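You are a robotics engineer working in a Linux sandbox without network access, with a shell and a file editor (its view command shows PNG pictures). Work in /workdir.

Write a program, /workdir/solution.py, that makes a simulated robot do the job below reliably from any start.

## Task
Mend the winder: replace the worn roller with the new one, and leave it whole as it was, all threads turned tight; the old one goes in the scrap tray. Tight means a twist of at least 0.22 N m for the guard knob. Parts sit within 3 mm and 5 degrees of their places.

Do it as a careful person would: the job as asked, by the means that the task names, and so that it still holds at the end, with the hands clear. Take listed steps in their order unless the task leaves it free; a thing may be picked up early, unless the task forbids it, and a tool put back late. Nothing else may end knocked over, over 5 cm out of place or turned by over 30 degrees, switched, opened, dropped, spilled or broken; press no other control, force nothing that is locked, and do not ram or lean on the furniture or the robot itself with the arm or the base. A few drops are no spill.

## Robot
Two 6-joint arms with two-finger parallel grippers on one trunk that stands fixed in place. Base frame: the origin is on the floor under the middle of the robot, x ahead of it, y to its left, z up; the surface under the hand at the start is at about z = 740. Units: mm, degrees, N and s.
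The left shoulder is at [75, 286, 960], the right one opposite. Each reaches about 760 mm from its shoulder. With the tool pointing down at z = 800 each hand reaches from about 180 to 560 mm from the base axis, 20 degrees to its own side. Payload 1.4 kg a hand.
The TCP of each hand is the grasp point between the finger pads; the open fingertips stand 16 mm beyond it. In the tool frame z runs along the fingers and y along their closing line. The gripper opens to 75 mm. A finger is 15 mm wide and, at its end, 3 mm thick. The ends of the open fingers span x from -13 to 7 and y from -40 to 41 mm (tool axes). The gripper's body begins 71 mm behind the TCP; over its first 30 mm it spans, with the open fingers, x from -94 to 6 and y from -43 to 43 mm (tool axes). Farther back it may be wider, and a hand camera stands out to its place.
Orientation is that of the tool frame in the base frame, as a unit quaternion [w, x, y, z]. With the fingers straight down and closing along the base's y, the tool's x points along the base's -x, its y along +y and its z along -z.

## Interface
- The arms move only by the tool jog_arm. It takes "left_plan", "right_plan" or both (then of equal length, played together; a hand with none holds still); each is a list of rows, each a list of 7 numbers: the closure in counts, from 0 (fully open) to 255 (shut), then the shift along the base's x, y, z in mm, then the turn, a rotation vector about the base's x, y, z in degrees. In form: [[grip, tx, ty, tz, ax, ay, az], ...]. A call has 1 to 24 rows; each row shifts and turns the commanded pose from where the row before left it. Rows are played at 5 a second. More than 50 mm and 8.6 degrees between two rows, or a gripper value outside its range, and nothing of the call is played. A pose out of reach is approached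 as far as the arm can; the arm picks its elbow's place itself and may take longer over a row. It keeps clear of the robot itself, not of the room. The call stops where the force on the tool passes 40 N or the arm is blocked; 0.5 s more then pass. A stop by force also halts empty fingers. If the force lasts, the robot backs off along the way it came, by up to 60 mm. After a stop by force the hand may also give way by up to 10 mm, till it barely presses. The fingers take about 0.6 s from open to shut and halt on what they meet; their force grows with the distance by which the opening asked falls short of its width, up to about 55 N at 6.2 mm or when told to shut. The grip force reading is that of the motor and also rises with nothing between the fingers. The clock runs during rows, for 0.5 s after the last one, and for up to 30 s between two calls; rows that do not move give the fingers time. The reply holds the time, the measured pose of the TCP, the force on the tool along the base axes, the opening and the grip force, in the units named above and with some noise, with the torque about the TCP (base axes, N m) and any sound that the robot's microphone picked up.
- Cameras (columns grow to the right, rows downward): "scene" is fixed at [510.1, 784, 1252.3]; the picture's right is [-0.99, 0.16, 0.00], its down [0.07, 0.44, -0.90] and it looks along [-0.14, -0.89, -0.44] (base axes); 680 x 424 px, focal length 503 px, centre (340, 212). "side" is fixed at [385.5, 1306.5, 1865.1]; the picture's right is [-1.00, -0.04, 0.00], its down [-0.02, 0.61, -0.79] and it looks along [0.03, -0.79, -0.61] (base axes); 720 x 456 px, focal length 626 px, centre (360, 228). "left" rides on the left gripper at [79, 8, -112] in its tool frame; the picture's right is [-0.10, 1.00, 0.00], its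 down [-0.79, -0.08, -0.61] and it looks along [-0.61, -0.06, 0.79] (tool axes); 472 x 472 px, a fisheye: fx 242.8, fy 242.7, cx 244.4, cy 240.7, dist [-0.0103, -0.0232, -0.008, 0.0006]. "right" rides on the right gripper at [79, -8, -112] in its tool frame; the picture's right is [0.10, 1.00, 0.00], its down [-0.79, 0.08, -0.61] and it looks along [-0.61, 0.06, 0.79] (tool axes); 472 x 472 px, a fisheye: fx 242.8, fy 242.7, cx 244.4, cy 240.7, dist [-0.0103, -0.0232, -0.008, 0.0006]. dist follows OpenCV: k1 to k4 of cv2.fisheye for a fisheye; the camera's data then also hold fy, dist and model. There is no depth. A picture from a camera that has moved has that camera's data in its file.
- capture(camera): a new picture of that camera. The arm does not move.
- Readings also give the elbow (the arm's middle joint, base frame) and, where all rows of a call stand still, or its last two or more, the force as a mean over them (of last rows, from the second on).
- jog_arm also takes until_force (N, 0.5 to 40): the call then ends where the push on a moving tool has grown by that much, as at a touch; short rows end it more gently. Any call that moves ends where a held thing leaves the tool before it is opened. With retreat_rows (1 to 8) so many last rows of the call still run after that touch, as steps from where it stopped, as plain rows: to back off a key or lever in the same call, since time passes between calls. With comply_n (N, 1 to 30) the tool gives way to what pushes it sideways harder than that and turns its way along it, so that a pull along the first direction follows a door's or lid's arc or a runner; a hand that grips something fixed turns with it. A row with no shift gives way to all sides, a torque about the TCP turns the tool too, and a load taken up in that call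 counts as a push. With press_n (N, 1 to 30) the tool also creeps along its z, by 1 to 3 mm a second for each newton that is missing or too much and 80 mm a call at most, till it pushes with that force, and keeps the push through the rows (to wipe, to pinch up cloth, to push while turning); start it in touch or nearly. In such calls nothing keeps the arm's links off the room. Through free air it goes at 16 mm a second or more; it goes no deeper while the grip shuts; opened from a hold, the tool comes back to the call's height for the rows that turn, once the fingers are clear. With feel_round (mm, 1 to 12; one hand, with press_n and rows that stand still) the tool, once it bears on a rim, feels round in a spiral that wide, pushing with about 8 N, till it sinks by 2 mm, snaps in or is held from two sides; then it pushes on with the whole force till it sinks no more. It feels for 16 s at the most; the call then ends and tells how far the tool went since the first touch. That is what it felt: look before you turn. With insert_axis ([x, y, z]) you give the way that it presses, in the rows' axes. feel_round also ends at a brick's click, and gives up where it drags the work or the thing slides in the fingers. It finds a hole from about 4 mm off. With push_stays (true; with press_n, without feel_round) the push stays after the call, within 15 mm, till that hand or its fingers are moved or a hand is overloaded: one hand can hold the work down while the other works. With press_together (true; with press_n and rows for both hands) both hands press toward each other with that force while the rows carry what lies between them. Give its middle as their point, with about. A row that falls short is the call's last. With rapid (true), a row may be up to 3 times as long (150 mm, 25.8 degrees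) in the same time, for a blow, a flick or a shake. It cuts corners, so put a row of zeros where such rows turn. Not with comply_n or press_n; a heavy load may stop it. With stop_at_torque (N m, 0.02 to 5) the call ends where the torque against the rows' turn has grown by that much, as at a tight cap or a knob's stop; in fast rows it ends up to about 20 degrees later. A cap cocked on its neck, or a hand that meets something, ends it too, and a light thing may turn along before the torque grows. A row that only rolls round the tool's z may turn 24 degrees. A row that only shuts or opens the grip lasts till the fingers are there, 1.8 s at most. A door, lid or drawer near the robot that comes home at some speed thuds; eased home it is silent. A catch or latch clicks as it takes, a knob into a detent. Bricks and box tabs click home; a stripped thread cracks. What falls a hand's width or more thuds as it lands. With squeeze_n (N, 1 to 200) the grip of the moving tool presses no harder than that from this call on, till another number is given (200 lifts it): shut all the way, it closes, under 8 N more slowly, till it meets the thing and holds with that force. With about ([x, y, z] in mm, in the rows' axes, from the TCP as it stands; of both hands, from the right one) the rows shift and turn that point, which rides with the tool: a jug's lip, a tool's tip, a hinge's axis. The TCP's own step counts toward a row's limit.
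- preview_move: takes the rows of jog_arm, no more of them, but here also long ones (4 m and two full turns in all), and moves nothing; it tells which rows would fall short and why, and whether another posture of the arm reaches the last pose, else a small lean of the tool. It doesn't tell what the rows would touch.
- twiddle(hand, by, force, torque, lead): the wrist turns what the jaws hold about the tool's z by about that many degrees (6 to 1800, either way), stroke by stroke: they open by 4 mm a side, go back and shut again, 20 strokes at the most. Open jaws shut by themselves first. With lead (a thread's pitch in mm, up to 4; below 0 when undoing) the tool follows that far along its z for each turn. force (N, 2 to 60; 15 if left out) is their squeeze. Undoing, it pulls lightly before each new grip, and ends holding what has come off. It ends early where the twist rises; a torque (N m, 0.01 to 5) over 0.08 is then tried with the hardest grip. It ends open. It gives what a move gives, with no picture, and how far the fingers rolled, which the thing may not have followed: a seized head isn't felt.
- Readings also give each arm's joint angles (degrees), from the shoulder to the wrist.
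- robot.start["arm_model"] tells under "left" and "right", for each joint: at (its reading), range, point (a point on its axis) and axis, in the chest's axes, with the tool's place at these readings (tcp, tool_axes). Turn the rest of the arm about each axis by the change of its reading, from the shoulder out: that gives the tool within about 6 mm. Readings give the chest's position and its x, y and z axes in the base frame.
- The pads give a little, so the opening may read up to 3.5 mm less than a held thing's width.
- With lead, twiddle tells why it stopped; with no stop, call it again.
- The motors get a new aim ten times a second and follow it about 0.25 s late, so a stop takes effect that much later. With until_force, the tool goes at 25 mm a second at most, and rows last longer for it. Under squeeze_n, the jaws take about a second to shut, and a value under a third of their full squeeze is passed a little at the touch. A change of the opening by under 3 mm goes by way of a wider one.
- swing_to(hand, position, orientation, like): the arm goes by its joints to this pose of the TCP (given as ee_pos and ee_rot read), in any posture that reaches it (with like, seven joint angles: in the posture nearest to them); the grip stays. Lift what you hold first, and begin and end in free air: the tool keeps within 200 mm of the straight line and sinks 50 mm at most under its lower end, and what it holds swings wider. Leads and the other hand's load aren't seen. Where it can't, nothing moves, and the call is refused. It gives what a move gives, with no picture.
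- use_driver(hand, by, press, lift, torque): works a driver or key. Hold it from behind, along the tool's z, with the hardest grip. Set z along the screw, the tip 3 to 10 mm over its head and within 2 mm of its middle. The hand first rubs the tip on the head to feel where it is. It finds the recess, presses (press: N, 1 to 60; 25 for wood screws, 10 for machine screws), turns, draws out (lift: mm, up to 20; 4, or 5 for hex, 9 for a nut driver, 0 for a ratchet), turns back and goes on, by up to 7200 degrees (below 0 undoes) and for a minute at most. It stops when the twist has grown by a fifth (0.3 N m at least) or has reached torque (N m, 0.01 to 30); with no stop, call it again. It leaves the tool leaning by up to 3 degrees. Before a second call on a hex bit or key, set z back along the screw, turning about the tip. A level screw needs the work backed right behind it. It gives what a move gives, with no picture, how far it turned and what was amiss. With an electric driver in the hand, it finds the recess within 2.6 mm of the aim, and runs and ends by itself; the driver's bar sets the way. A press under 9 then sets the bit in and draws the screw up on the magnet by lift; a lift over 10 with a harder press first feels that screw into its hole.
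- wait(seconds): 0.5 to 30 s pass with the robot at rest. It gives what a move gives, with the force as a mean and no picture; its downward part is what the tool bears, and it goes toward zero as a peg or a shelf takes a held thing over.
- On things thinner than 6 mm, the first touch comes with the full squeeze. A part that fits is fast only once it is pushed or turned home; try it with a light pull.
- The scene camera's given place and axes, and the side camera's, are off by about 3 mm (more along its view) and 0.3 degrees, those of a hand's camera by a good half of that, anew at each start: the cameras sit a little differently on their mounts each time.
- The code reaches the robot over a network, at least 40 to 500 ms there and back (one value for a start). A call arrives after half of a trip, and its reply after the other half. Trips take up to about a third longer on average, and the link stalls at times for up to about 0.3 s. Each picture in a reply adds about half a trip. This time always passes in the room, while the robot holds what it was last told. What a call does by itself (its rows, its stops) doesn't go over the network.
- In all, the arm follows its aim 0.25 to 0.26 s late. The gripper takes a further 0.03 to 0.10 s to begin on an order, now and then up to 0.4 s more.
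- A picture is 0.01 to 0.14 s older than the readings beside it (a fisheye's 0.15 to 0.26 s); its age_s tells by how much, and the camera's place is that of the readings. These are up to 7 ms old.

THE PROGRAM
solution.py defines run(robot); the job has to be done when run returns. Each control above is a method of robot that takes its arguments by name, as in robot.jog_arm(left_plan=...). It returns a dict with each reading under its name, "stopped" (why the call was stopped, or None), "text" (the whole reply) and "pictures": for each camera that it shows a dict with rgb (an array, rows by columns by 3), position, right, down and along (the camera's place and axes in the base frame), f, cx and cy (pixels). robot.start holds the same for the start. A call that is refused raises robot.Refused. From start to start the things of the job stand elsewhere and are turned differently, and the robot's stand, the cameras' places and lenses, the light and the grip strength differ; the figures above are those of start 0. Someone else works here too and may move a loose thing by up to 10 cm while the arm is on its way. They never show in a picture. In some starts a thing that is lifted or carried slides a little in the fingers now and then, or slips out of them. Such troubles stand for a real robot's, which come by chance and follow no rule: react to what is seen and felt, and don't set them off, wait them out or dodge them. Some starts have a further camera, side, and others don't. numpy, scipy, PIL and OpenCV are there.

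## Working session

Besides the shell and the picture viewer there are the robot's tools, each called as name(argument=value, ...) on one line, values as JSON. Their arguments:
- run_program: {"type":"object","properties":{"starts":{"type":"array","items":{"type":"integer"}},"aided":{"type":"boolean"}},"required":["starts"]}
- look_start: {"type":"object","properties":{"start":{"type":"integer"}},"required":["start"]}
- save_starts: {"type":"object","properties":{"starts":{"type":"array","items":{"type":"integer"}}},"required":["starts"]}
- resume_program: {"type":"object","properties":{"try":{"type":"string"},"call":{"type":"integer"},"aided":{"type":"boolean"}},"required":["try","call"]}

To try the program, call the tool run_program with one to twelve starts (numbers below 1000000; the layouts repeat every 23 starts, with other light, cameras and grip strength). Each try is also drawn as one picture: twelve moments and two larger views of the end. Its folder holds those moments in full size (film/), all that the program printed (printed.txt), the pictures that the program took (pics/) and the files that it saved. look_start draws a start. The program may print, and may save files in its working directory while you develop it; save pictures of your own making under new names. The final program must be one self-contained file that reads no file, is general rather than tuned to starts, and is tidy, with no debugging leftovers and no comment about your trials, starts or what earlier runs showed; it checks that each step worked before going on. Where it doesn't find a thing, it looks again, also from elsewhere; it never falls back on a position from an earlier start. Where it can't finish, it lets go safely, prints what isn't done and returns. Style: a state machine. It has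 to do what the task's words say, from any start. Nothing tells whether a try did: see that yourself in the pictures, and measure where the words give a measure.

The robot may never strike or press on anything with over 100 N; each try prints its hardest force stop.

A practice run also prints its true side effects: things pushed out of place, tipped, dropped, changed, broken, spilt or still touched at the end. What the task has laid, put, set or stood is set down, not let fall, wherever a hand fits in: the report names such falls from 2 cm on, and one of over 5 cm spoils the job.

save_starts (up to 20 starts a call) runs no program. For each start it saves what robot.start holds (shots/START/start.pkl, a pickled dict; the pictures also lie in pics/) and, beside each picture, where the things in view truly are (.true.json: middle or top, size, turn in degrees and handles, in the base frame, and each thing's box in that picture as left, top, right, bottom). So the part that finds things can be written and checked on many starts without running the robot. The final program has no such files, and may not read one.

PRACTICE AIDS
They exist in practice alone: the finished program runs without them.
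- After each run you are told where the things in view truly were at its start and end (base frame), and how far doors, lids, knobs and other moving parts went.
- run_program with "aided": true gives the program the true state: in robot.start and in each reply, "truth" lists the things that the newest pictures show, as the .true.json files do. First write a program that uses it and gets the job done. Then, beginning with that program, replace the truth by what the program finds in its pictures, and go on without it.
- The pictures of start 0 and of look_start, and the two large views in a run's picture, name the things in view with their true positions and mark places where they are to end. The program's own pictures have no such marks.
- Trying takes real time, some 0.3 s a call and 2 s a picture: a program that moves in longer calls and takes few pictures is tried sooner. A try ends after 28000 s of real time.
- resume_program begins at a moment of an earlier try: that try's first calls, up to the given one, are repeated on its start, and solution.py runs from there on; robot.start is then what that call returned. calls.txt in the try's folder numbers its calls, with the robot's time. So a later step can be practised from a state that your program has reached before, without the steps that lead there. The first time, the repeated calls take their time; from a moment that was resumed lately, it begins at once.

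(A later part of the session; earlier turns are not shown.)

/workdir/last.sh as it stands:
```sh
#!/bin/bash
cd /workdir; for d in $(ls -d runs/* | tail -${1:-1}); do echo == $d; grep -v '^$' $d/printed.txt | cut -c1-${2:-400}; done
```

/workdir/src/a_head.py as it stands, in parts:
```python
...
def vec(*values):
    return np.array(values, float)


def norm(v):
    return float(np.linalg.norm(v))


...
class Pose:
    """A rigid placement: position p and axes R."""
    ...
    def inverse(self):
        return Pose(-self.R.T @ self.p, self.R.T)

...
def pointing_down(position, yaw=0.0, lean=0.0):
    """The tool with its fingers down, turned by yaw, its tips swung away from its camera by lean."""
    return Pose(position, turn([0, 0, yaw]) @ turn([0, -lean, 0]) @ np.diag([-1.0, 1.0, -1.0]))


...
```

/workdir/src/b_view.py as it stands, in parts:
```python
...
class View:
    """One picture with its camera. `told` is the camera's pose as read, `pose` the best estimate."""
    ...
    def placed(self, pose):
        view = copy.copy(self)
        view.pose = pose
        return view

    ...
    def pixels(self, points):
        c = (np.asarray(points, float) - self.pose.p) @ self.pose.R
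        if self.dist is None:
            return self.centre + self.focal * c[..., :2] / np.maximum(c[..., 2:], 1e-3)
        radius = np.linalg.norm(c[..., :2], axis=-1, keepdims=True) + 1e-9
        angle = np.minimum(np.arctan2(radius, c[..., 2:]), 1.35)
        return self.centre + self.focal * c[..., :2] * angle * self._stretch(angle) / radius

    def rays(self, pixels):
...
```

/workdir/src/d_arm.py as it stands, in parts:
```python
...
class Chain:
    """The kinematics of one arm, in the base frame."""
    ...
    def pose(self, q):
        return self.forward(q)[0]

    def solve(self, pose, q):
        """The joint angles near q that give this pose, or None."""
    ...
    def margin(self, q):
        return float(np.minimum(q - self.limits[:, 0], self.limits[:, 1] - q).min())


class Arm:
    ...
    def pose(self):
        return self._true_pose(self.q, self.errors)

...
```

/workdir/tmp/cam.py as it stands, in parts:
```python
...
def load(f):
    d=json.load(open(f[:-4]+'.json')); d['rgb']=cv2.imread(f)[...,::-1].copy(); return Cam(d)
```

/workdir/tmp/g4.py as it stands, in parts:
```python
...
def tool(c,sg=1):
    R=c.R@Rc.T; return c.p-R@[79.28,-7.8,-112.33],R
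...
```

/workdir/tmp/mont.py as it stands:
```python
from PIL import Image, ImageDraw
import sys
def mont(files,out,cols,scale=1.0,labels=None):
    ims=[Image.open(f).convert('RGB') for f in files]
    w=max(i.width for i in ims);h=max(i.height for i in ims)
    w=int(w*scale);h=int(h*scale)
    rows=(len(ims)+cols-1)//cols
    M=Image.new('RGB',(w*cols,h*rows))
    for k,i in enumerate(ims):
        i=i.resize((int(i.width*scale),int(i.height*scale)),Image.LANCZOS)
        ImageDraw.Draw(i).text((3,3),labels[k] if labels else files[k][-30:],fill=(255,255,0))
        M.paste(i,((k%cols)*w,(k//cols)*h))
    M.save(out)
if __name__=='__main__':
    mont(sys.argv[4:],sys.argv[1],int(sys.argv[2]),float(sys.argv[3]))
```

```bash
cd /workdir; ./last.sh 1 260
```

```text
== runs/012_start0
fix 0  n 251 d [-2.75 -5.09 -8.39] at [ -2.82 -59.12 141.31] rot [  0.67   0.51 114.56]
fix 1  n 254 d [ 0.   -0.08  0.02] at [ -2.82 -59.21 141.33] rot [  0.67   0.51 114.56]
fix 2  n 262 d [0.19 0.07 0.08] at [ -3.49 -55.82 114.5 ] rot [  0.56   0.88 114.95]
fix 3 over n 259 d [-0.24  0.55 -0.11] at [  0.13 -54.46 117.51] rot [ -0.05   0.24 114.92]
down t 481.8 [ -1.07 -56.31 112.71] [  0.06   0.49 115.1 ] F [-0.1  0.1  2. ] [-0.06, 0.1, -0.02] gap 32.4 21.3 None []
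fix 4 down n 265 d [ 0.34 -0.44  0.54] at [ -0.73 -56.74 113.24] rot [  0.01   0.54 115.04]
turned t 485.5 [ -1.18 -57.52 113.51] [ 0.22  1.31 95.2 ] F [-1.3 -0.3  0.6] [0.02, -0.17, 0.09] gap 32.4 21.4 None []
fix 5 turned n 185 d [ 0.12  1.19 -0.5 ] at [ -1.06 -56.32 113.01] rot [ 0.11  1.19 95.42]
pull t 487.4 [ -2.12 -56.89 113.48] [ 0.18  1.43 95.42] F [-3.2 -2.2 -4.4] [-0.02, -0.2, 0.01] gap 32.4 21.2 None []
unpull t 489.2 [ -1.53 -55.84 113.14] [ 0.13  1.28 95.51] F [-0.6 -0.4 -0.8] [0.05, -0.13, -0.04] gap 32.4 21.3 None []
back t 492.8 [ -2.7  -57.72 109.84] [  0.3    0.9  114.61] F [0.3 0.3 0.1] [0.02, 0.01, -0.04] gap 47.8 0.1 None []
grip t 494.9 [ -0.5  -56.84 109.76] [  0.07   0.3  114.64] F [-0.42 -0.35 -0.22] [-0.02, -0.09, 0.02] gap 33.0 8.6 None []
turned t 502.1 [ -2.76 -54.13 109.08] [  0.35   0.86 -19.47] F [1.9 1.4 0.4] [-0.04, 0.05, 0.03] gap 33.0 8.1 None []
fix 6 turned n 288 d [1.47 0.66 0.73] at [ -1.28 -53.48 109.81] rot [ -0.02   0.85 -19.51]
pull t 504.1 [ -2.82 -53.27 110.07] [ -0.1    1.13 -19.42] F [-2.5 -0.4  0.6] [0.04, 0.03, -0.02] gap 33.0 8.6 None []
unpull t 505.8 [ -2.36 -53.67 109.58] [ -0.07   1.09 -19.51] F [-3.6 -0.7  0.1] [-0.02, -0.07, -0.01] gap 33.0 7.7 None []
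back t 514.4 [ -1.35 -56.4  109.46] [  0.62   0.66 114.87] F [ 1.3  1.5 -0.7] [-0.01, 0.0, -0.03] gap 48.2 0.0 None []
grip t 516.5 [ -0.12 -55.42 109.24] [  0.37   0.3  114.92] F [ 0.53  0.64 -0.13] [-0.04, -0.01, 0.01] gap 32.8 12.8 None []
turned t 525.3 [ -0.61 -53.45 107.96] [  0.47   0.49 -19.4 ] F [ 1.5 -0.9  1. ] [0.12, -0.04, 0.03] gap 32.8 12.7 None []
fix 7 turned n 290 d [ 0.81 -0.49  0.07] at [  0.2  -53.94 108.03] rot [  0.52   0.37 -19.48]
pull t 527.2 [ -0.79 -54.91 108.24] [  0.47   0.63 -19.48] F [-6.2 -3.  -0.1] [0.07, -0.05, -0.03] gap 32.8 12.5 None []
unpull t 529.0 [ -0.19 -54.06 107.77] [  0.58   0.51 -19.53] F [-1.4 -0.6 -0.1] [0.07, -0.06, 0.02] gap 32.8 12.7 None []
back t 537.5 [ -1.99 -55.74 108.91] [  0.82   0.6  114.94] F [0.9 0.  0.2] [0.0, 0.05, 0.01] gap 47.9 0.0 None []
grip t 539.7 [  0.47 -55.1  108.83] [  0.57  -0.   114.93] F [ 0.8   0.56 -0.24] [-0.05, 0.03, -0.03] gap 32.8 14.3 None []
turned t 542.1 [  0.45 -54.99 108.48] [  0.68   0.41 109.21] F [-0.6  0.2  0.7] [0.05, -0.2, 0.04] gap 32.8 14.2 None []
back t 545.3 [ -1.41 -55.12 108.8 ] [  0.35   0.34 114.79] F [1.7 2.1 1. ] [0.0, 0.03, -0.03] gap 47.8 0.0 None []
grip t 547.5 [ -0.09 -54.57 108.53] [  0.16  -0.07 114.85] F [0.88 0.8  0.  ] [-0.05, 0.04, -0.04] gap 32.5 14.6 None []
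turned t 556.2 [  1.67 -53.8  107.71] [  0.27  -0.14 -19.57] F [ 2.6 -0.6  1.2] [0.09, -0.06, 0.03] gap 32.5 14.1 None []
back t 565.0 [ -1.29 -55.3  107.6 ] [  0.4    0.49 115.06] F [ 1.3  1.6 -0.6] [0.0, 0.03, -0.01] gap 47.8 0.1 None []
grip t 567.2 [ -0.41 -54.62 107.53] [  0.29   0.22 115.08] F [-0.08 -0.22 -0.15] [0.01, -0.03, 0.03] gap 32.9 13.8 None []
turned t 575.4 [  0.3  -53.91 106.73] [  0.31  -0.   -19.55] F [-0.5 -0.6  0.9] [0.08, -0.03, 0.04] gap 32.9 13.6 None []
back t 583.9 [ -2.02 -55.24 106.57] [  0.55   0.53 114.99] F [ 1.   1.1 -0.2] [-0.01, 0.02, 0.02] gap 47.9 0.0 None []
grip t 586.1 [ -0.28 -54.77 106.49] [  0.24   0.12 115.04] F [ 0.88  0.59 -0.18] [0.01, -0.04, 0.03] gap 32.6 13.3 None []
turned t 593.6 [  0.66 -53.57 105.34] [  0.4   -0.28 -19.71] F [-0.4 -0.2  0.5] [-0.08, -0.04, 0.08] gap 32.6 13.3 None []
back t 602.2 [ -2.37 -55.54 107.  ] [  0.43   0.62 114.94] F [0.1 0.5 0.4] [-0.02, 0.0, 0.01] gap 47.8 0.1 None []
grip t 604.4 [ -0.6  -54.89 106.84] [  0.26   0.15 114.95] F [-0.4  -0.23 -0.23] [0.02, -0.02, 0.01] gap 32.8 13.5 None []
turned t 611.9 [  0.27 -53.06 105.53] [  0.33  -0.03 -19.55] F [-0.2 -0.2 -0.3] [0.16, -0.09, 0.06] gap 32.8 13.3 None []
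back t 620.5 [ -2.75 -56.11 105.14] [  0.6    0.69 114.85] F [ 0.8  0.2 -0.2] [0.0, 0.0, -0.04] gap 47.8 0.0 None []
grip t 622.9 [ -0.6  -54.21 104.86] [  0.19   0.03 114.94] F [-0.52 -0.32 -0.4 ] [-0.03, -0.03, -0.02] gap 32.7 14.2 None []
turned t 631.7 [  0.85 -54.3  103.68] [  0.44  -0.74 -19.6 ] F [-1.4 -1.4  0. ] [-0.13, 0.02, -0.01] gap 32.7 15.1 None []
back t 640.3 [ -2.17 -55.45 105.7 ] [  0.15   0.85 115.04] F [ 0.1 -0.9  0.1] [0.02, 0.0, 0.03] gap 47.6 0.2 None []
grip t 642.5 [ -0.46 -54.15 105.53] [ -0.06   0.31 115.15] F [ 0.05  0.16 -0.32] [0.03, -0.03, 0.02] gap 33.2 7.0 None []
turned t 652.0 [  0.45 -53.25 104.52] [  0.31  -0.38 -19.59] F [1.7 0.  1.1] [0.0, 0.0, 0.02] gap 33.2 7.1 None []
back t 660.6 [ -1.81 -54.74 105.8 ] [  0.34   0.72 115.02] F [1.  0.6 0.2] [0.0, 0.03, -0.02] gap 47.9 0.1 None []
grip t 662.8 [ -0.69 -53.87 105.57] [  0.12   0.44 115.06] F [ 0.4  -0.01 -0.4 ] [0.02, -0.05, 0.01] gap 32.8 12.7 None []
turned t 671.9 [  0.19 -53.09 104.78] [  0.28  -0.47 -19.53] F [-0.2 -1.  -0.2] [0.04, -0.01, 0.05] gap 32.8 12.9 None []
back t 680.5 [ -2.41 -55.73 104.27] [  0.21   0.74 115.  ] F [-0.7 -0.6 -1.3] [-0.01, -0.02, -0.03] gap 47.8 0.0 None []
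grip t 682.6 [ -0.6  -54.27 104.1 ] [ -0.1    0.21 115.16] F [-0.85 -0.74 -0.44] [0.02, -0.05, 0.02] gap 33.2 7.4 None []
turned t 691.1 [  1.14 -53.4  103.11] [  0.28  -0.45 -19.42] F [0.6 0.1 1.2] [0.03, -0.01, 0.05] gap 33.2 7.3 None []
back t 699.6 [ -2.5  -55.63 104.28] [  0.24   0.81 114.91] F [ 0.3  0.2 -0.2] [0.01, 0.02, -0.02] gap 48.2 0.1 None []
grip t 701.8 [  0.01 -54.41 103.86] [ -0.03   0.09 114.94] F [ 0.54  0.21 -0.44] [-0.04, -0.03, -0.03] gap 32.8 12.3 None []
turned t 711.1 [  0.42 -52.84 103.08] [  0.23  -0.6  -19.36] F [ 2.4 -0.2  0.9] [0.13, -0.07, -0.02] gap 32.8 12.8 None []
back t 719.6 [ -2.36 -55.05 104.  ] [  0.15   0.89 115.  ] F [-1.1 -0.5  0.1] [-0.03, -0.04, -0.02] gap 47.9 0.0 None []
grip t 722.0 [ -0.31 -53.66 104.53] [ -0.09   0.31 115.01] F [-1.21 -0.98 -0.56] [-0.03, 0.0, 0.03] gap 32.8 14.4 None []
turned t 730.4 [  1.13 -53.12 103.63] [  0.31  -0.68 -19.34] F [ 2.  -0.5  0.4] [0.05, -0.07, 0.0] gap 32.8 14.3 None []
back t 738.9 [ -1.17 -54.1  104.11] [ -0.03   0.74 115.06] F [-0.1  0.1 -0.1] [0.0, -0.04, 0.02] gap 47.7 0.0 None []
grip t 741.1 [ -0.25 -53.58 104.14] [ -0.13   0.5  115.04] F [-0.03 -0.22 -0.1 ] [-0.03, 0.03, 0.03] gap 32.4 13.7 None []
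turned t 749.5 [  1.48 -53.43 102.86] [  0.12  -0.98 -19.59] F [-0.1  0.6  0.3] [-0.08, 0.06, 0.04] gap 32.4 13.2 None []
back t 758.0 [ -1.67 -54.83 102.86] [  0.11   0.84 115.08] F [-0.6 -1.3 -0.8] [0.04, -0.02, -0.03] gap 47.8 0.0 None []
grip t 760.2 [ -0.27 -54.06 103.03] [ -0.03   0.41 115.05] F [-0.7  -0.72 -0.36] [-0.02, -0.02, -0.04] gap 33.0 11.7 None []
turned t 769.4 [  0.71 -52.71 101.74] [  0.16  -0.71 -19.42] F [ 1.5 -0.7  1.2] [0.11, -0.02, 0.08] gap 33.0 11.4 None []
back t 777.9 [ -3.25 -54.34 102.07] [  0.12   0.75 115.36] F [-1.4 -1.2 -0.4] [-0.01, -0.03, 0.0] gap 47.8 0.1 None []
grip t 780.1 [ -0.99 -53.4  102.07] [ -0.15   0.16 115.4 ] F [-0.38 -0.36 -0.23] [-0.03, -0.03, -0.01] gap 32.8 12.9 None []
turned t 788.1 [  1.91 -53.29 101.06] [  0.2   -0.93 -19.09] F [ 1.  -1.4  0.3] [0.1, -0.06, 0.03] gap 32.8 13.2 None []
back t 796.6 [ -3.08 -54.58 102.44] [  0.28   0.93 115.08] F [-1.5 -0.3 -0.7] [0.01, -0.06, 0.01] gap 48.0 0.0 None []
grip t 798.8 [ -0.96 -52.61 102.63] [  0.03   0.25 115.23] F [-0.39 -0.62 -0.36] [-0.04, 0.02, -0.02] gap 32.6 12.4 None []
turned t 808.3 [  1.41 -52.98 101.92] [  0.09  -1.07 -18.53] F [ 0.8 -0.2  1.6] [0.02, 0.02, 0.15] gap 32.6 11.8 None []
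back t 816.9 [ -3.62 -53.42 101.21] [  0.42   0.66 114.98] F [0.2 0.9 0. ] [0.02, 0.0, -0.01] gap 47.8 0.0 None []
grip t 819.1 [ -1.55 -52.42 101.  ] [  0.11   0.11 115.15] F [ 0.07 -0.04 -0.19] [0.05, -0.06, 0.02] gap 33.1 13.3 None []
turned t 821.2 [ -0.58 -53.13 100.57] [  0.14   0.17 113.86] F [0.1 0.1 0.8] [0.01, 0.0, -0.02] gap 33.1 13.2 None []
fix 8 stopped n 232 d [-0.89 -0.47 -0.96] at [ -1.47 -53.61  99.61] rot [  1.     0.21 113.78]
fix 9  n 256 d [ 0.73 -0.23  0.07] at [  0.08 -54.05 105.39] rot [-0.06  0.05 60.14]
grip t 828.4 [  0.19 -54.26 105.39] [-0.04  0.05 60.09] F [1.29 0.98 0.57] [-0.02, 0.02, -0.01] gap 32.6 31.0 None []
step t 830.0 [  0.22 -55.13 105.24] [-0.05  0.13 59.78] F [-0.35 -0.95  0.25] [0.05, 0.12, 0.17] gap 32.6 30.8 None []
-29.799192562894707 -28.117913298134912
step t 831.5 [  0.05 -55.36 105.06] [-0.17  0.11 58.93] F [-1.15 -2.65 -0.47] [0.08, 0.19, 0.29] gap 32.6 31.1 None []
-28.999387729151085 -26.23586807718269
step t 833.1 [ -0.32 -55.74 105.05] [-0.17  0.11 57.04] F [-3.4  -3.53  0.33] [0.1, 0.12, 0.3] gap 32.6 30.8 None []
-27.295601100734295 -24.356987919247466
step t 834.8 [ -0.33 -55.75 104.95] [-0.28  0.1  55.33] F [-2.88 -3.28  0.13] [0.12, -0.14, 0.39] gap 32.6 31.6 None []
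-25.699331882293926 -22.481110556130357
step t 836.4 [ -0.28 -55.87 105.12] [-0.38  0.21 53.47] F [-4.18 -3.96 -0.15] [0.09, 0.07, 0.39] gap 32.6 31.6 None []
-23.995180561035607 -20.608086272503225
step t 838.0 [ -0.47 -55.88 105.14] [-0.49  0.27 51.66] F [-3.76 -4.21 -0.14] [0.17, 0.15, 0.43] gap 32.6 31.4 None []
-22.297080256284847 -18.73776101053629
step t 839.5 [  0.14 -55.52 105.27] [-0.73  0.51 49.87] F [-3.92 -3.87  0.06] [0.18, 0.26, 0.43] gap 32.6 31.1 None []
-20.59968970773501 -16.869978569355354
step t 841.1 [ -0.02 -55.54 105.19] [-0.83  0.43 48.37] F [-2.14 -3.38  0.08] [0.19, 0.26, 0.54] gap 32.6 31.4 None []
-19.197499098380106 -15.004591591045612
 t 842.5 [ -0.26 -53.03 108.45] [-0.81  0.16 44.94] F [-2.83 -2.28 -1.14] [-0.01, -0.02, 0.0] gap 47.5 0.1 None []
```

```bash
cd /workdir && ls runs/011_start0/film runs/011_start0/pics | head -30; python3 tmp/mont.py tmp/a.png 3 0.95 $(ls runs/011_start0/film/* | tail -9)
```

```text
runs/011_start0/film:
00_0s.png
01_23s.png
02_56s.png
03_79s.png
04_106s.png
05_156s.png
06_196s.png
07_270s.png
08_344s.png
09_430s.png
10_597s.png
11_643s.png

runs/011_start0/pics:
287_right.json
287_right.png
291_right.json
291_right.png
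292_right.json
292_right.png
295_right.json
295_right.png
298_right.json
298_right.png
300_right.json
300_right.png
303_right.json
303_right.png
305_right.json
```

View /workdir/tmp/a.png

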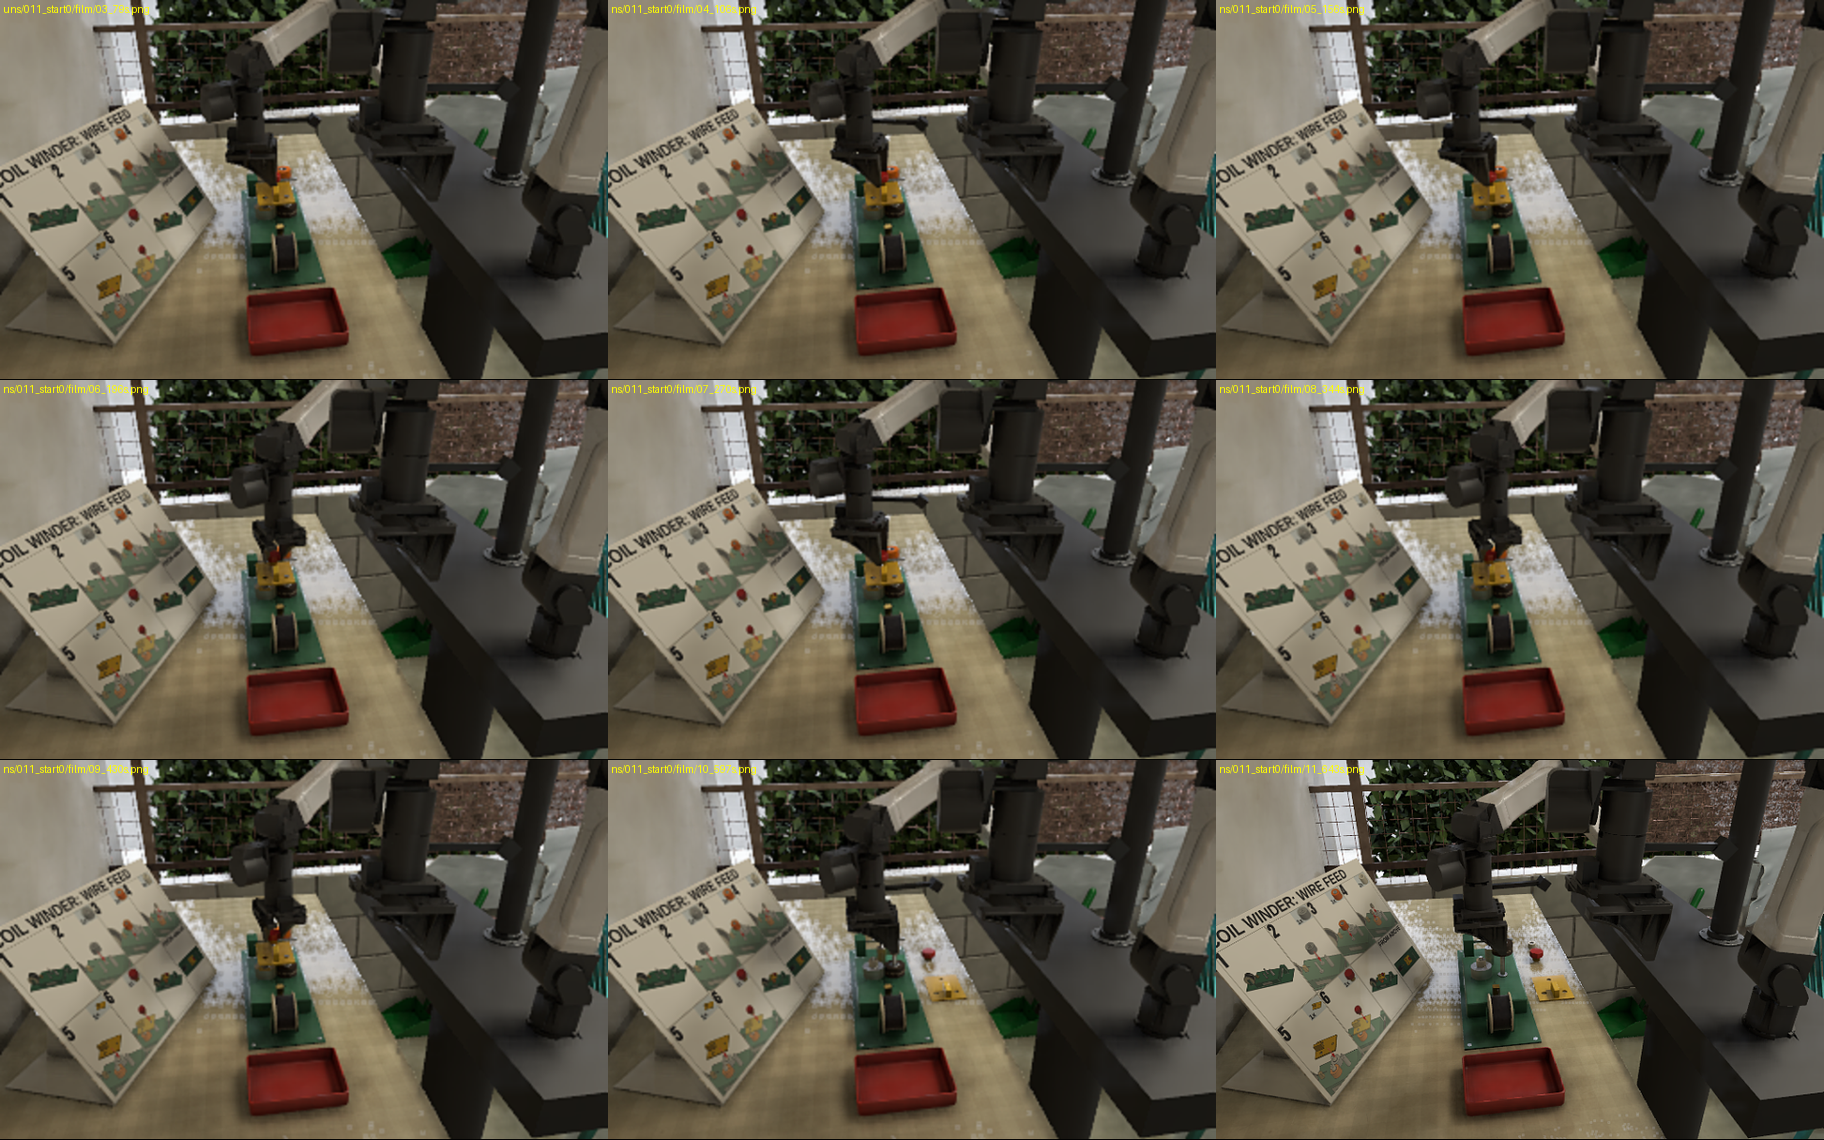

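```bash
cd /workdir && cat src/[a-x]_*.py > tmp/lib.py && cat > tmp/r1.py <<'E'
from lib import *
import pickle,json,glob
np.set_printoptions(precision=1,suppress=True,linewidth=200)
def things(s):
    T={}
    for f in glob.glob(f'../shots/{s}/pics/*.true.json'):
        for t in json.load(open(f))['things']:
            if 'centre' in t: T[t['name']]=t
    return T
for s in range(23):
    st=pickle.load(open(f'../shots/{s}/start.pkl','rb')); T=things(s)
    O=(np.array(T['worn roller']['centre'])+T['idler wheel']['centre'])/2; O[2]=740
    C=Chain(st['arm_model']['right'],np.array(st['chest position']))
    p=np.array(T['roller']['centre'])+[0,0,8]
    out=[]
    for yaw in (-60,-30,0,30,60,90,120):
        ok=[l for l in range(-45,61,5) if (q:=C.solve(pointing_down(p,yaw,l),vec(20,35,80,55,90,0))) is not None and C.margin(q)>8]
        out.append(f'{yaw}:{ok[0]}..{ok[-1]}' if ok else f'{yaw}:-')
    lf=T.get('leaflet')
    print(s,O[:2],'worn',(T['worn roller']['centre']-O)[:2],'new',(p-O)[:2],' '.join(out),'| leaf',lf and ((lf['centre']-O),lf['yaw'],lf['size']))
print(C.limits)
E
cd tmp && python3 r1.py
```

```text
0 [435.5 -50. ] worn [-22.5   0. ] new [ -46.5 -284. ] -60:-40..60 -30:-30..60 0:-30..55 30:-35..60 60:-45..60 90:-45..35 120:-45..-25 | leaf None
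1 [ 485.5 -100. ] worn [-22.5   0. ] new [ -73.5 -341. ] -60:-25..60 -30:-20..60 0:-20..60 30:-30..60 60:-45..60 90:-45..5 120:- | leaf (array([203.5, -57. , 133. ]), -84.0, [420.0, 193.0, 265.0])
2 [ 435.5 -100. ] worn [-22.5   0. ] new [ -57.5 -288. ] -60:-35..60 -30:-30..60 0:-30..60 30:-35..60 60:-45..60 90:-45..20 120:- | leaf None
3 [ 435.5 -150. ] worn [-22.5   0. ] new [  44.5 -326. ] -60:-10..60 -30:-5..60 0:-5..60 30:-15..60 60:-40..60 90:-45..5 120:- | leaf (array([256.5, -94. , 133. ]), -81.0, [420.0, 193.0, 265.0])
4 [ 485.5 -100. ] worn [-22.5   0. ] new [97.5 69. ] -60:- -30:35..60 0:25..60 30:25..60 60:30..60 90:45..60 120:- | leaf None
5 [ 485.5 -100. ] worn [-22.5   0. ] new [ -34.5 -310. ] -60:-20..60 -30:-15..60 0:-15..60 30:-20..60 60:-45..60 90:-45..20 120:- | leaf None
6 [ 485.5 -150. ] worn [-22.5   0. ] new [-131.5 -277. ] -60:-35..60 -30:-30..55 0:-30..60 30:-45..60 60:-45..50 90:-45..5 120:- | leaf None
7 [ 485.5 -150. ] worn [-22.5   0. ] new [ -32.5 -275. ] -60:-20..60 -30:-15..60 0:-15..60 30:-20..60 60:-45..60 90:-45..15 120:- | leaf None
8 [385.5 -50. ] worn [-22.5   0. ] new [-119.5   62. ] -60:-45..-5 -30:-45..50 0:-35..60 30:-25..60 60:-20..60 90:-25..60 120:-40..60 | leaf None
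9 [435.   0.] worn [-22.   0.] new [  -4. -280.] -60:-40..60 -30:-25..60 0:-20..60 30:-25..60 60:-35..60 90:-45..50 120:-45..-5 | leaf None
10 [435.   0.] worn [-22.   0.] new [  46. -257.] -60:-30..60 -30:-15..60 0:-10..60 30:-15..60 60:-20..60 90:-45..55 120:-45..0 | leaf (array([237., -40., 133.]), -80.0, [420.0, 193.0, 265.0])
11 [485.5 -50. ] worn [-22.5   0. ] new [  86.5 -335. ] -60:5..60 -30:10..60 0:10..60 30:10..60 60:5..60 90:-45..20 120:- | leaf None
12 [485.5 -50. ] worn [-22.5   0. ] new [  93.5 -284. ] -60:5..60 -30:10..60 0:10..60 30:10..60 60:5..60 90:-30..30 120:- | leaf None
13 [435.5   0. ] worn [-22.5   0. ] new [  61.5 -311. ] -60:-20..60 -30:-10..60 0:-10..60 30:-10..60 60:-25..60 90:-45..45 120:-45..-25 | leaf None
14 [485.5 -50. ] worn [-22.5   0. ] new [ 98.5 -35. ] -60:- -30:25..60 0:20..60 30:20..60 60:20..60 90:35..60 120:- | leaf None
15 [ 485.5 -100. ] worn [-22.5   0. ] new [ -81.5 -362. ] -60:-25..60 -30:-20..60 0:-20..60 30:-35..60 60:-45..50 90:-45..0 120:- | leaf None
16 [435.5 -50. ] worn [-22.5   0. ] new [-101.5 -152. ] -60:-45..55 -30:-45..60 0:-35..50 30:-35..45 60:-40..60 90:-45..60 120:-45..25 | leaf None
17 [ 485.5 -150. ] worn [-22.5   0. ] new [-142.5 -144. ] -60:-45..60 -30:-40..55 0:-35..45 30:-40..55 60:-45..60 90:-45..40 120:-45..-5 | leaf None
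18 [ 485.5 -150. ] worn [-22.5   0. ] new [ -88.5 -282. ] -60:-30..60 -30:-25..60 0:-25..60 30:-35..60 60:-45..55 90:-45..10 120:- | leaf None
19 [ 485.5 -100. ] worn [-22.5   0. ] new [ -76.5 -279. ] -60:-35..60 -30:-25..60 0:-25..60 30:-30..60 60:-45..60 90:-45..25 120:- | leaf None
20 [435.5 -50. ] worn [-22.5   0. ] new [   3.5 -335. ] -60:-25..60 -30:-20..60 0:-20..60 30:-25..60 60:-45..60 90:-45..25 120:- | leaf (array([206.5, -97. , 133. ]), -101.0, [420.0, 193.0, 265.0])
21 [ 385.5 -150. ] worn [-22.5   0. ] new [-136.5   -5. ] -60:-45..25 -30:-45..60 0:-45..45 30:-45..30 60:-45..35 90:-45..60 120:-45..45 | leaf None
22 [ 435.5 -150. ] worn [-22.5   0. ] new [-138.5 -157. ] -60:-45..60 -30:-45..35 0:-45..30 30:-45..40 60:-45..60 90:-45..35 120:-45..-5 | leaf (array([223.5, -29. , 133. ]), -92.0, [420.0, 193.0, 265.0])
[[-148.  173.]
 [ -88.  118.]
 [   2.  175.]
 [ -88.   88.]
 [   2.  178.]
 [-118.  118.]]
```

```bash
cd /workdir && python3 tmp/mont.py tmp/a.png 3 0.95 shots/4/pics/000_scene.png shots/14/pics/000_scene.png shots/11/pics/000_scene.png shots/4/pics/000_right.png shots/14/pics/000_right.png shots/12/pics/000_right.png
```

```text
(no output)
```

View /workdir/tmp/a.png

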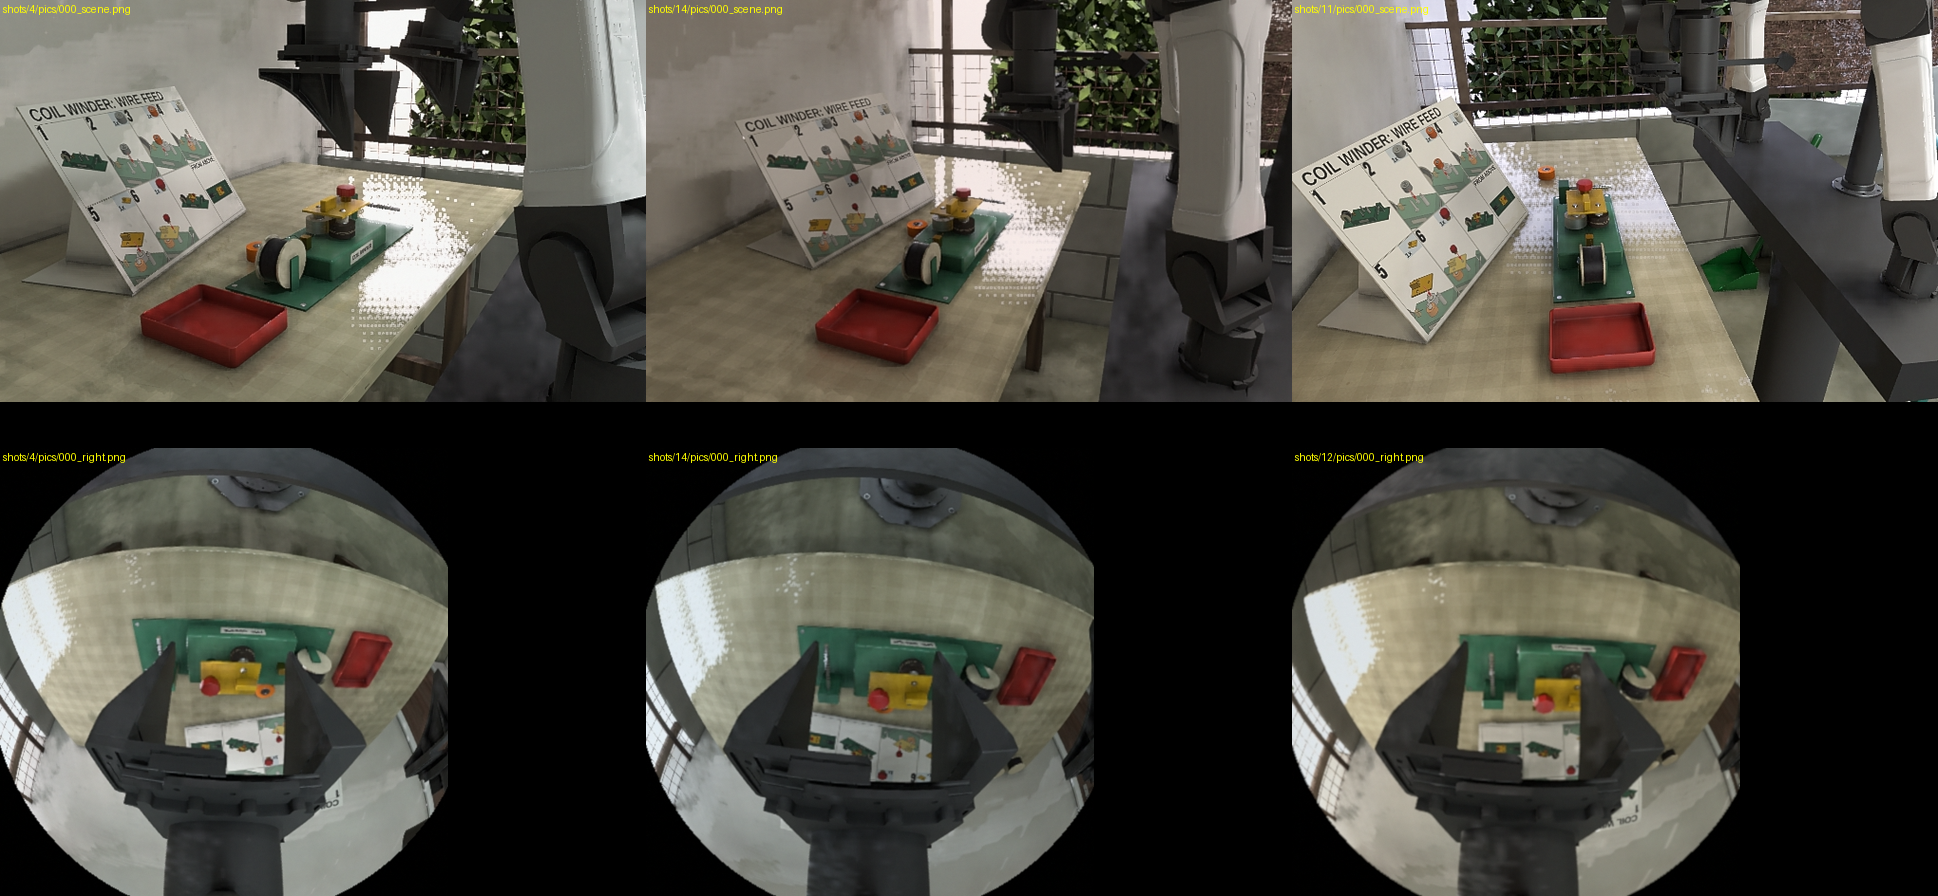

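```bash
cd /workdir/tmp && cat > lg.py <<'E'
from lib import *
import pickle
np.set_printoptions(precision=2,suppress=True,linewidth=200)
_c={}
def log(run):
    if run not in _c: _c[run]=pickle.load(open(f'/workdir/runs/{run}/log.pkl','rb'))
    return _c[run]
def view(run,i):
    l=log(run)[i]
    v=View(dict(position=l['p'],right=l['R'][:,0],down=l['R'][:,1],along=l['R'][:,2],f=l['focal'][0],fy=l['focal'][1],cx=l['centre'][0],cy=l['centre'][1],dist=l['dist'],rgb=l['rgb']))
    v.tool=Pose(l['tp'],l['tR']); v.tag=l['tag']; v.l=l
    return v
def tri(obs):
    A=np.zeros((3,3));b=np.zeros(3)
    for p,d in obs:
        M=np.eye(3)-np.outer(d,d);A+=M;b+=M@p
    x=np.linalg.solve(A,b); return x,[round(norm(np.cross(x-p,d)),2) for p,d in obs]
def draw(v,pts,k=3,box=(0,0,472,472),cols=None,base=None):
    x0,y0,x1,y1=box
    im=cv2.resize(np.clip(v.rgb[y0:y1,x0:x1,::-1]*v.gain[::-1],0,255).astype(np.uint8),None,fx=k,fy=k,interpolation=cv2.INTER_CUBIC) if base is None else base
    for j,P in enumerate(pts):
        P=np.array(P,float)
        if len(P)==0: continue
        px=v.pixels(P) if P.shape[-1]==3 else P
        for u in px: cv2.circle(im,tuple(np.round(((u+.5-(x0,y0))*k-.5)*16).astype(int).tolist()),12,(cols or [(255,0,255),(255,255,0),(0,255,255),(255,255,255)])[j%4],-1,cv2.LINE_AA,4)
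    return im
def grid(ims,cols,out):
    ims=list(ims)
    while len(ims)%cols: ims.append(ims[0]*0)
    cv2.imwrite(out,np.vstack([np.hstack(ims[i:i+cols]) for i in range(0,len(ims),cols)]))
def boxpts(lo,hi,step=3):
    P=[]
    for a in range(3):
        o=[b for b in range(3) if b!=a]
        for u in (lo[o[0]],hi[o[0]]):
            for w in (lo[o[1]],hi[o[1]]):
                for t in np.arange(lo[a],hi[a],step):
                    p=[0,0,0];p[a]=t;p[o[0]]=u;p[o[1]]=w;P.append(p)
    return np.array(P)
def circ(c,r,n=24): a=np.arange(n)*2*np.pi/n; return np.array(c)+r*np.c_[np.cos(a),np.sin(a),0*a]
E
cat > r2.py <<'E'
from lg import *
v=view('011_start0',24); cam=v.placed(v.tool.inverse()*v.pose)
for sgn,a,b in ((-1,(90.5,312.6),(121,319)),(1,(383,312.6),(354,315))):
    print(tri([(cam.pose.p-[0,sgn*37.5,0],cam.rays(a)),(cam.pose.p-[0,sgn*20,0],cam.rays(b))]))
B=[((-60,-100,4),(60,100,40)),((40,-184,4),(66,-156,78)),((-62,-174,61),(40,-166,69)),((-22,110,4),(22,186,84)),((-6,55,40),(6,69,62)),((-75,235,0),(75,345,28))]
P=np.vstack([boxpts(*b) for b in B]); C=np.vstack([circ((0,-55,81),10),circ((0,-55,93),4),circ((-22.5,0,87),4),circ((22.5,0,87),4),circ((22.5,0,67),22),circ((22.5,0,81),10)])
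grid([draw(view('011_start0',i),[P,C],2,(0,0,472,340)) for i in (22,23,25,26)],2,'a.png')
E
python3 r2.py
```

```text
(array([-13.02, -35.11, -58.25]), [0.05, 0.05])
(array([ -2.81,  30.83, -54.61]), [0.17, 0.17])
```

View /workdir/tmp/a.png

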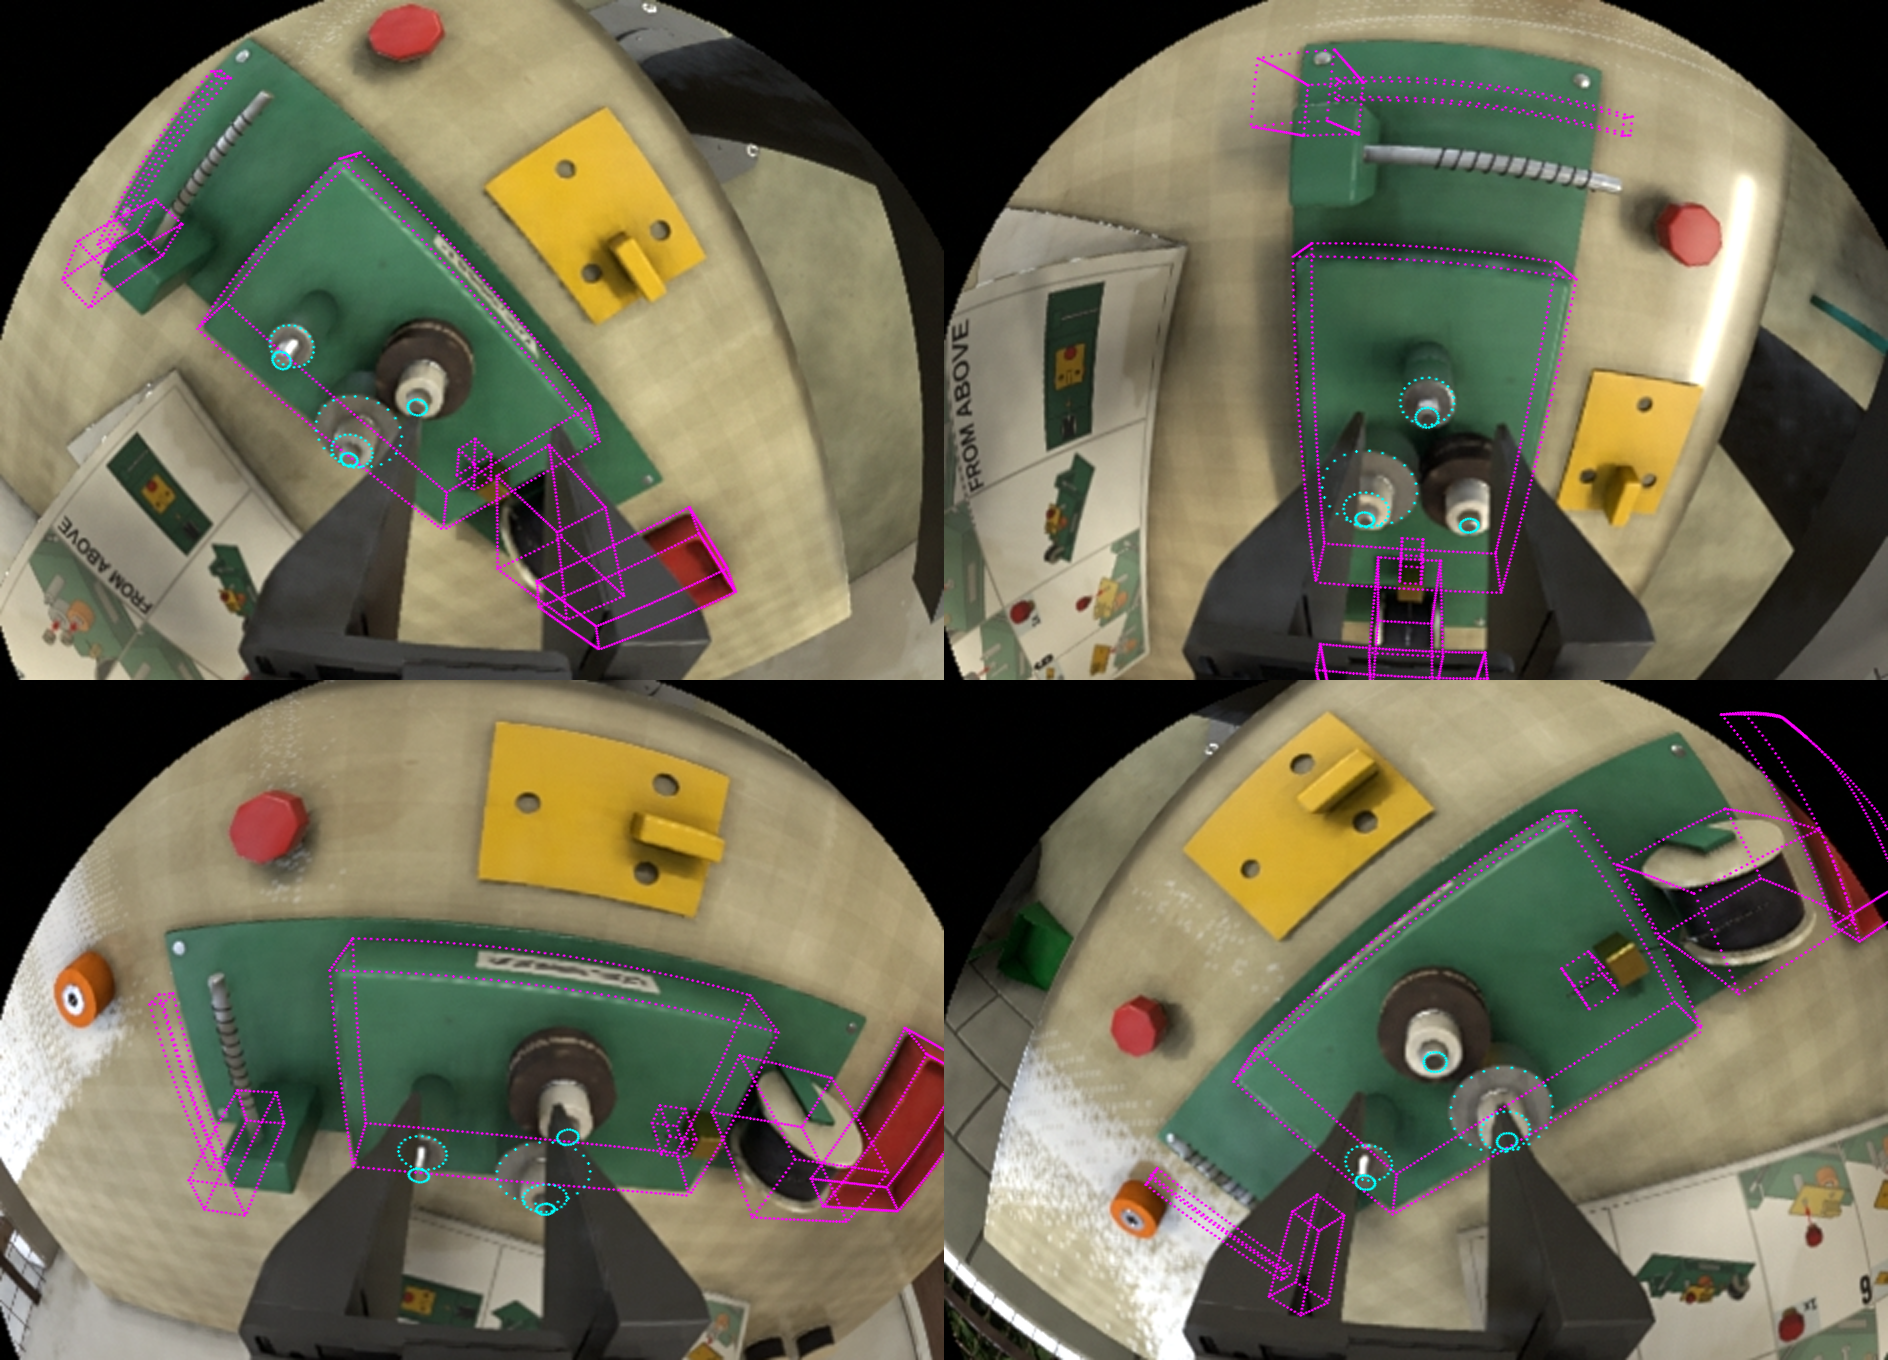

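```bash
cd /workdir/tmp && cat > r2.py <<'E'
from lg import *
V={i:view('011_start0',i) for i in (22,23,25,26)}
def T(n,**k): print(n,tri([(V[int(a[1:])].pose.p,V[int(a[1:])].rays(b)) for a,b in k.items()]))
T('tip',i22=(132.5,47.5),i23=(338,92.5),i25=(108.5,147.5))
T('root',i22=(80,116),i23=(210.5,76.5),i25=(125,226))
T('post',i22=(71.5,156.5),i23=(173.5,100),i25=(146,255.5))
T('guide',i26=(340.5,142.5),i23=(233,295),i25=(354,230))
T('stand',i26=(385.5,77.5),i25=(411,217.5))
B=[((-60,-100,4),(60,100,40)),((40,-165,4),(65,-135,75)),((-70,-153,52),(40,-147,58)),((-28,111,4),(28,189,88)),((-6,72,40),(6,84,62)),((-75,235,0),(75,345,28))]
P=np.vstack([boxpts(*b) for b in B])
grid([draw(view('011_start0',i),[P],2,(0,0,472,340)) for i in (24,23,25,40)],2,'a.png')
E
python3 r2.py
```

```text
tip (array([ -65.41, -144.88,   56.26]), [1.44, 0.85, 1.16])
root (array([  26.52, -147.75,   51.18]), [3.78, 4.71, 3.13])
post (array([  53.19, -126.61,   67.44]), [0.44, 0.11, 0.35])
guide (array([-1.17, 78.45, 58.72]), [1.47, 0.75, 1.73])
stand (array([-25.58, 146.37,  51.16]), [0.42, 0.42])
```

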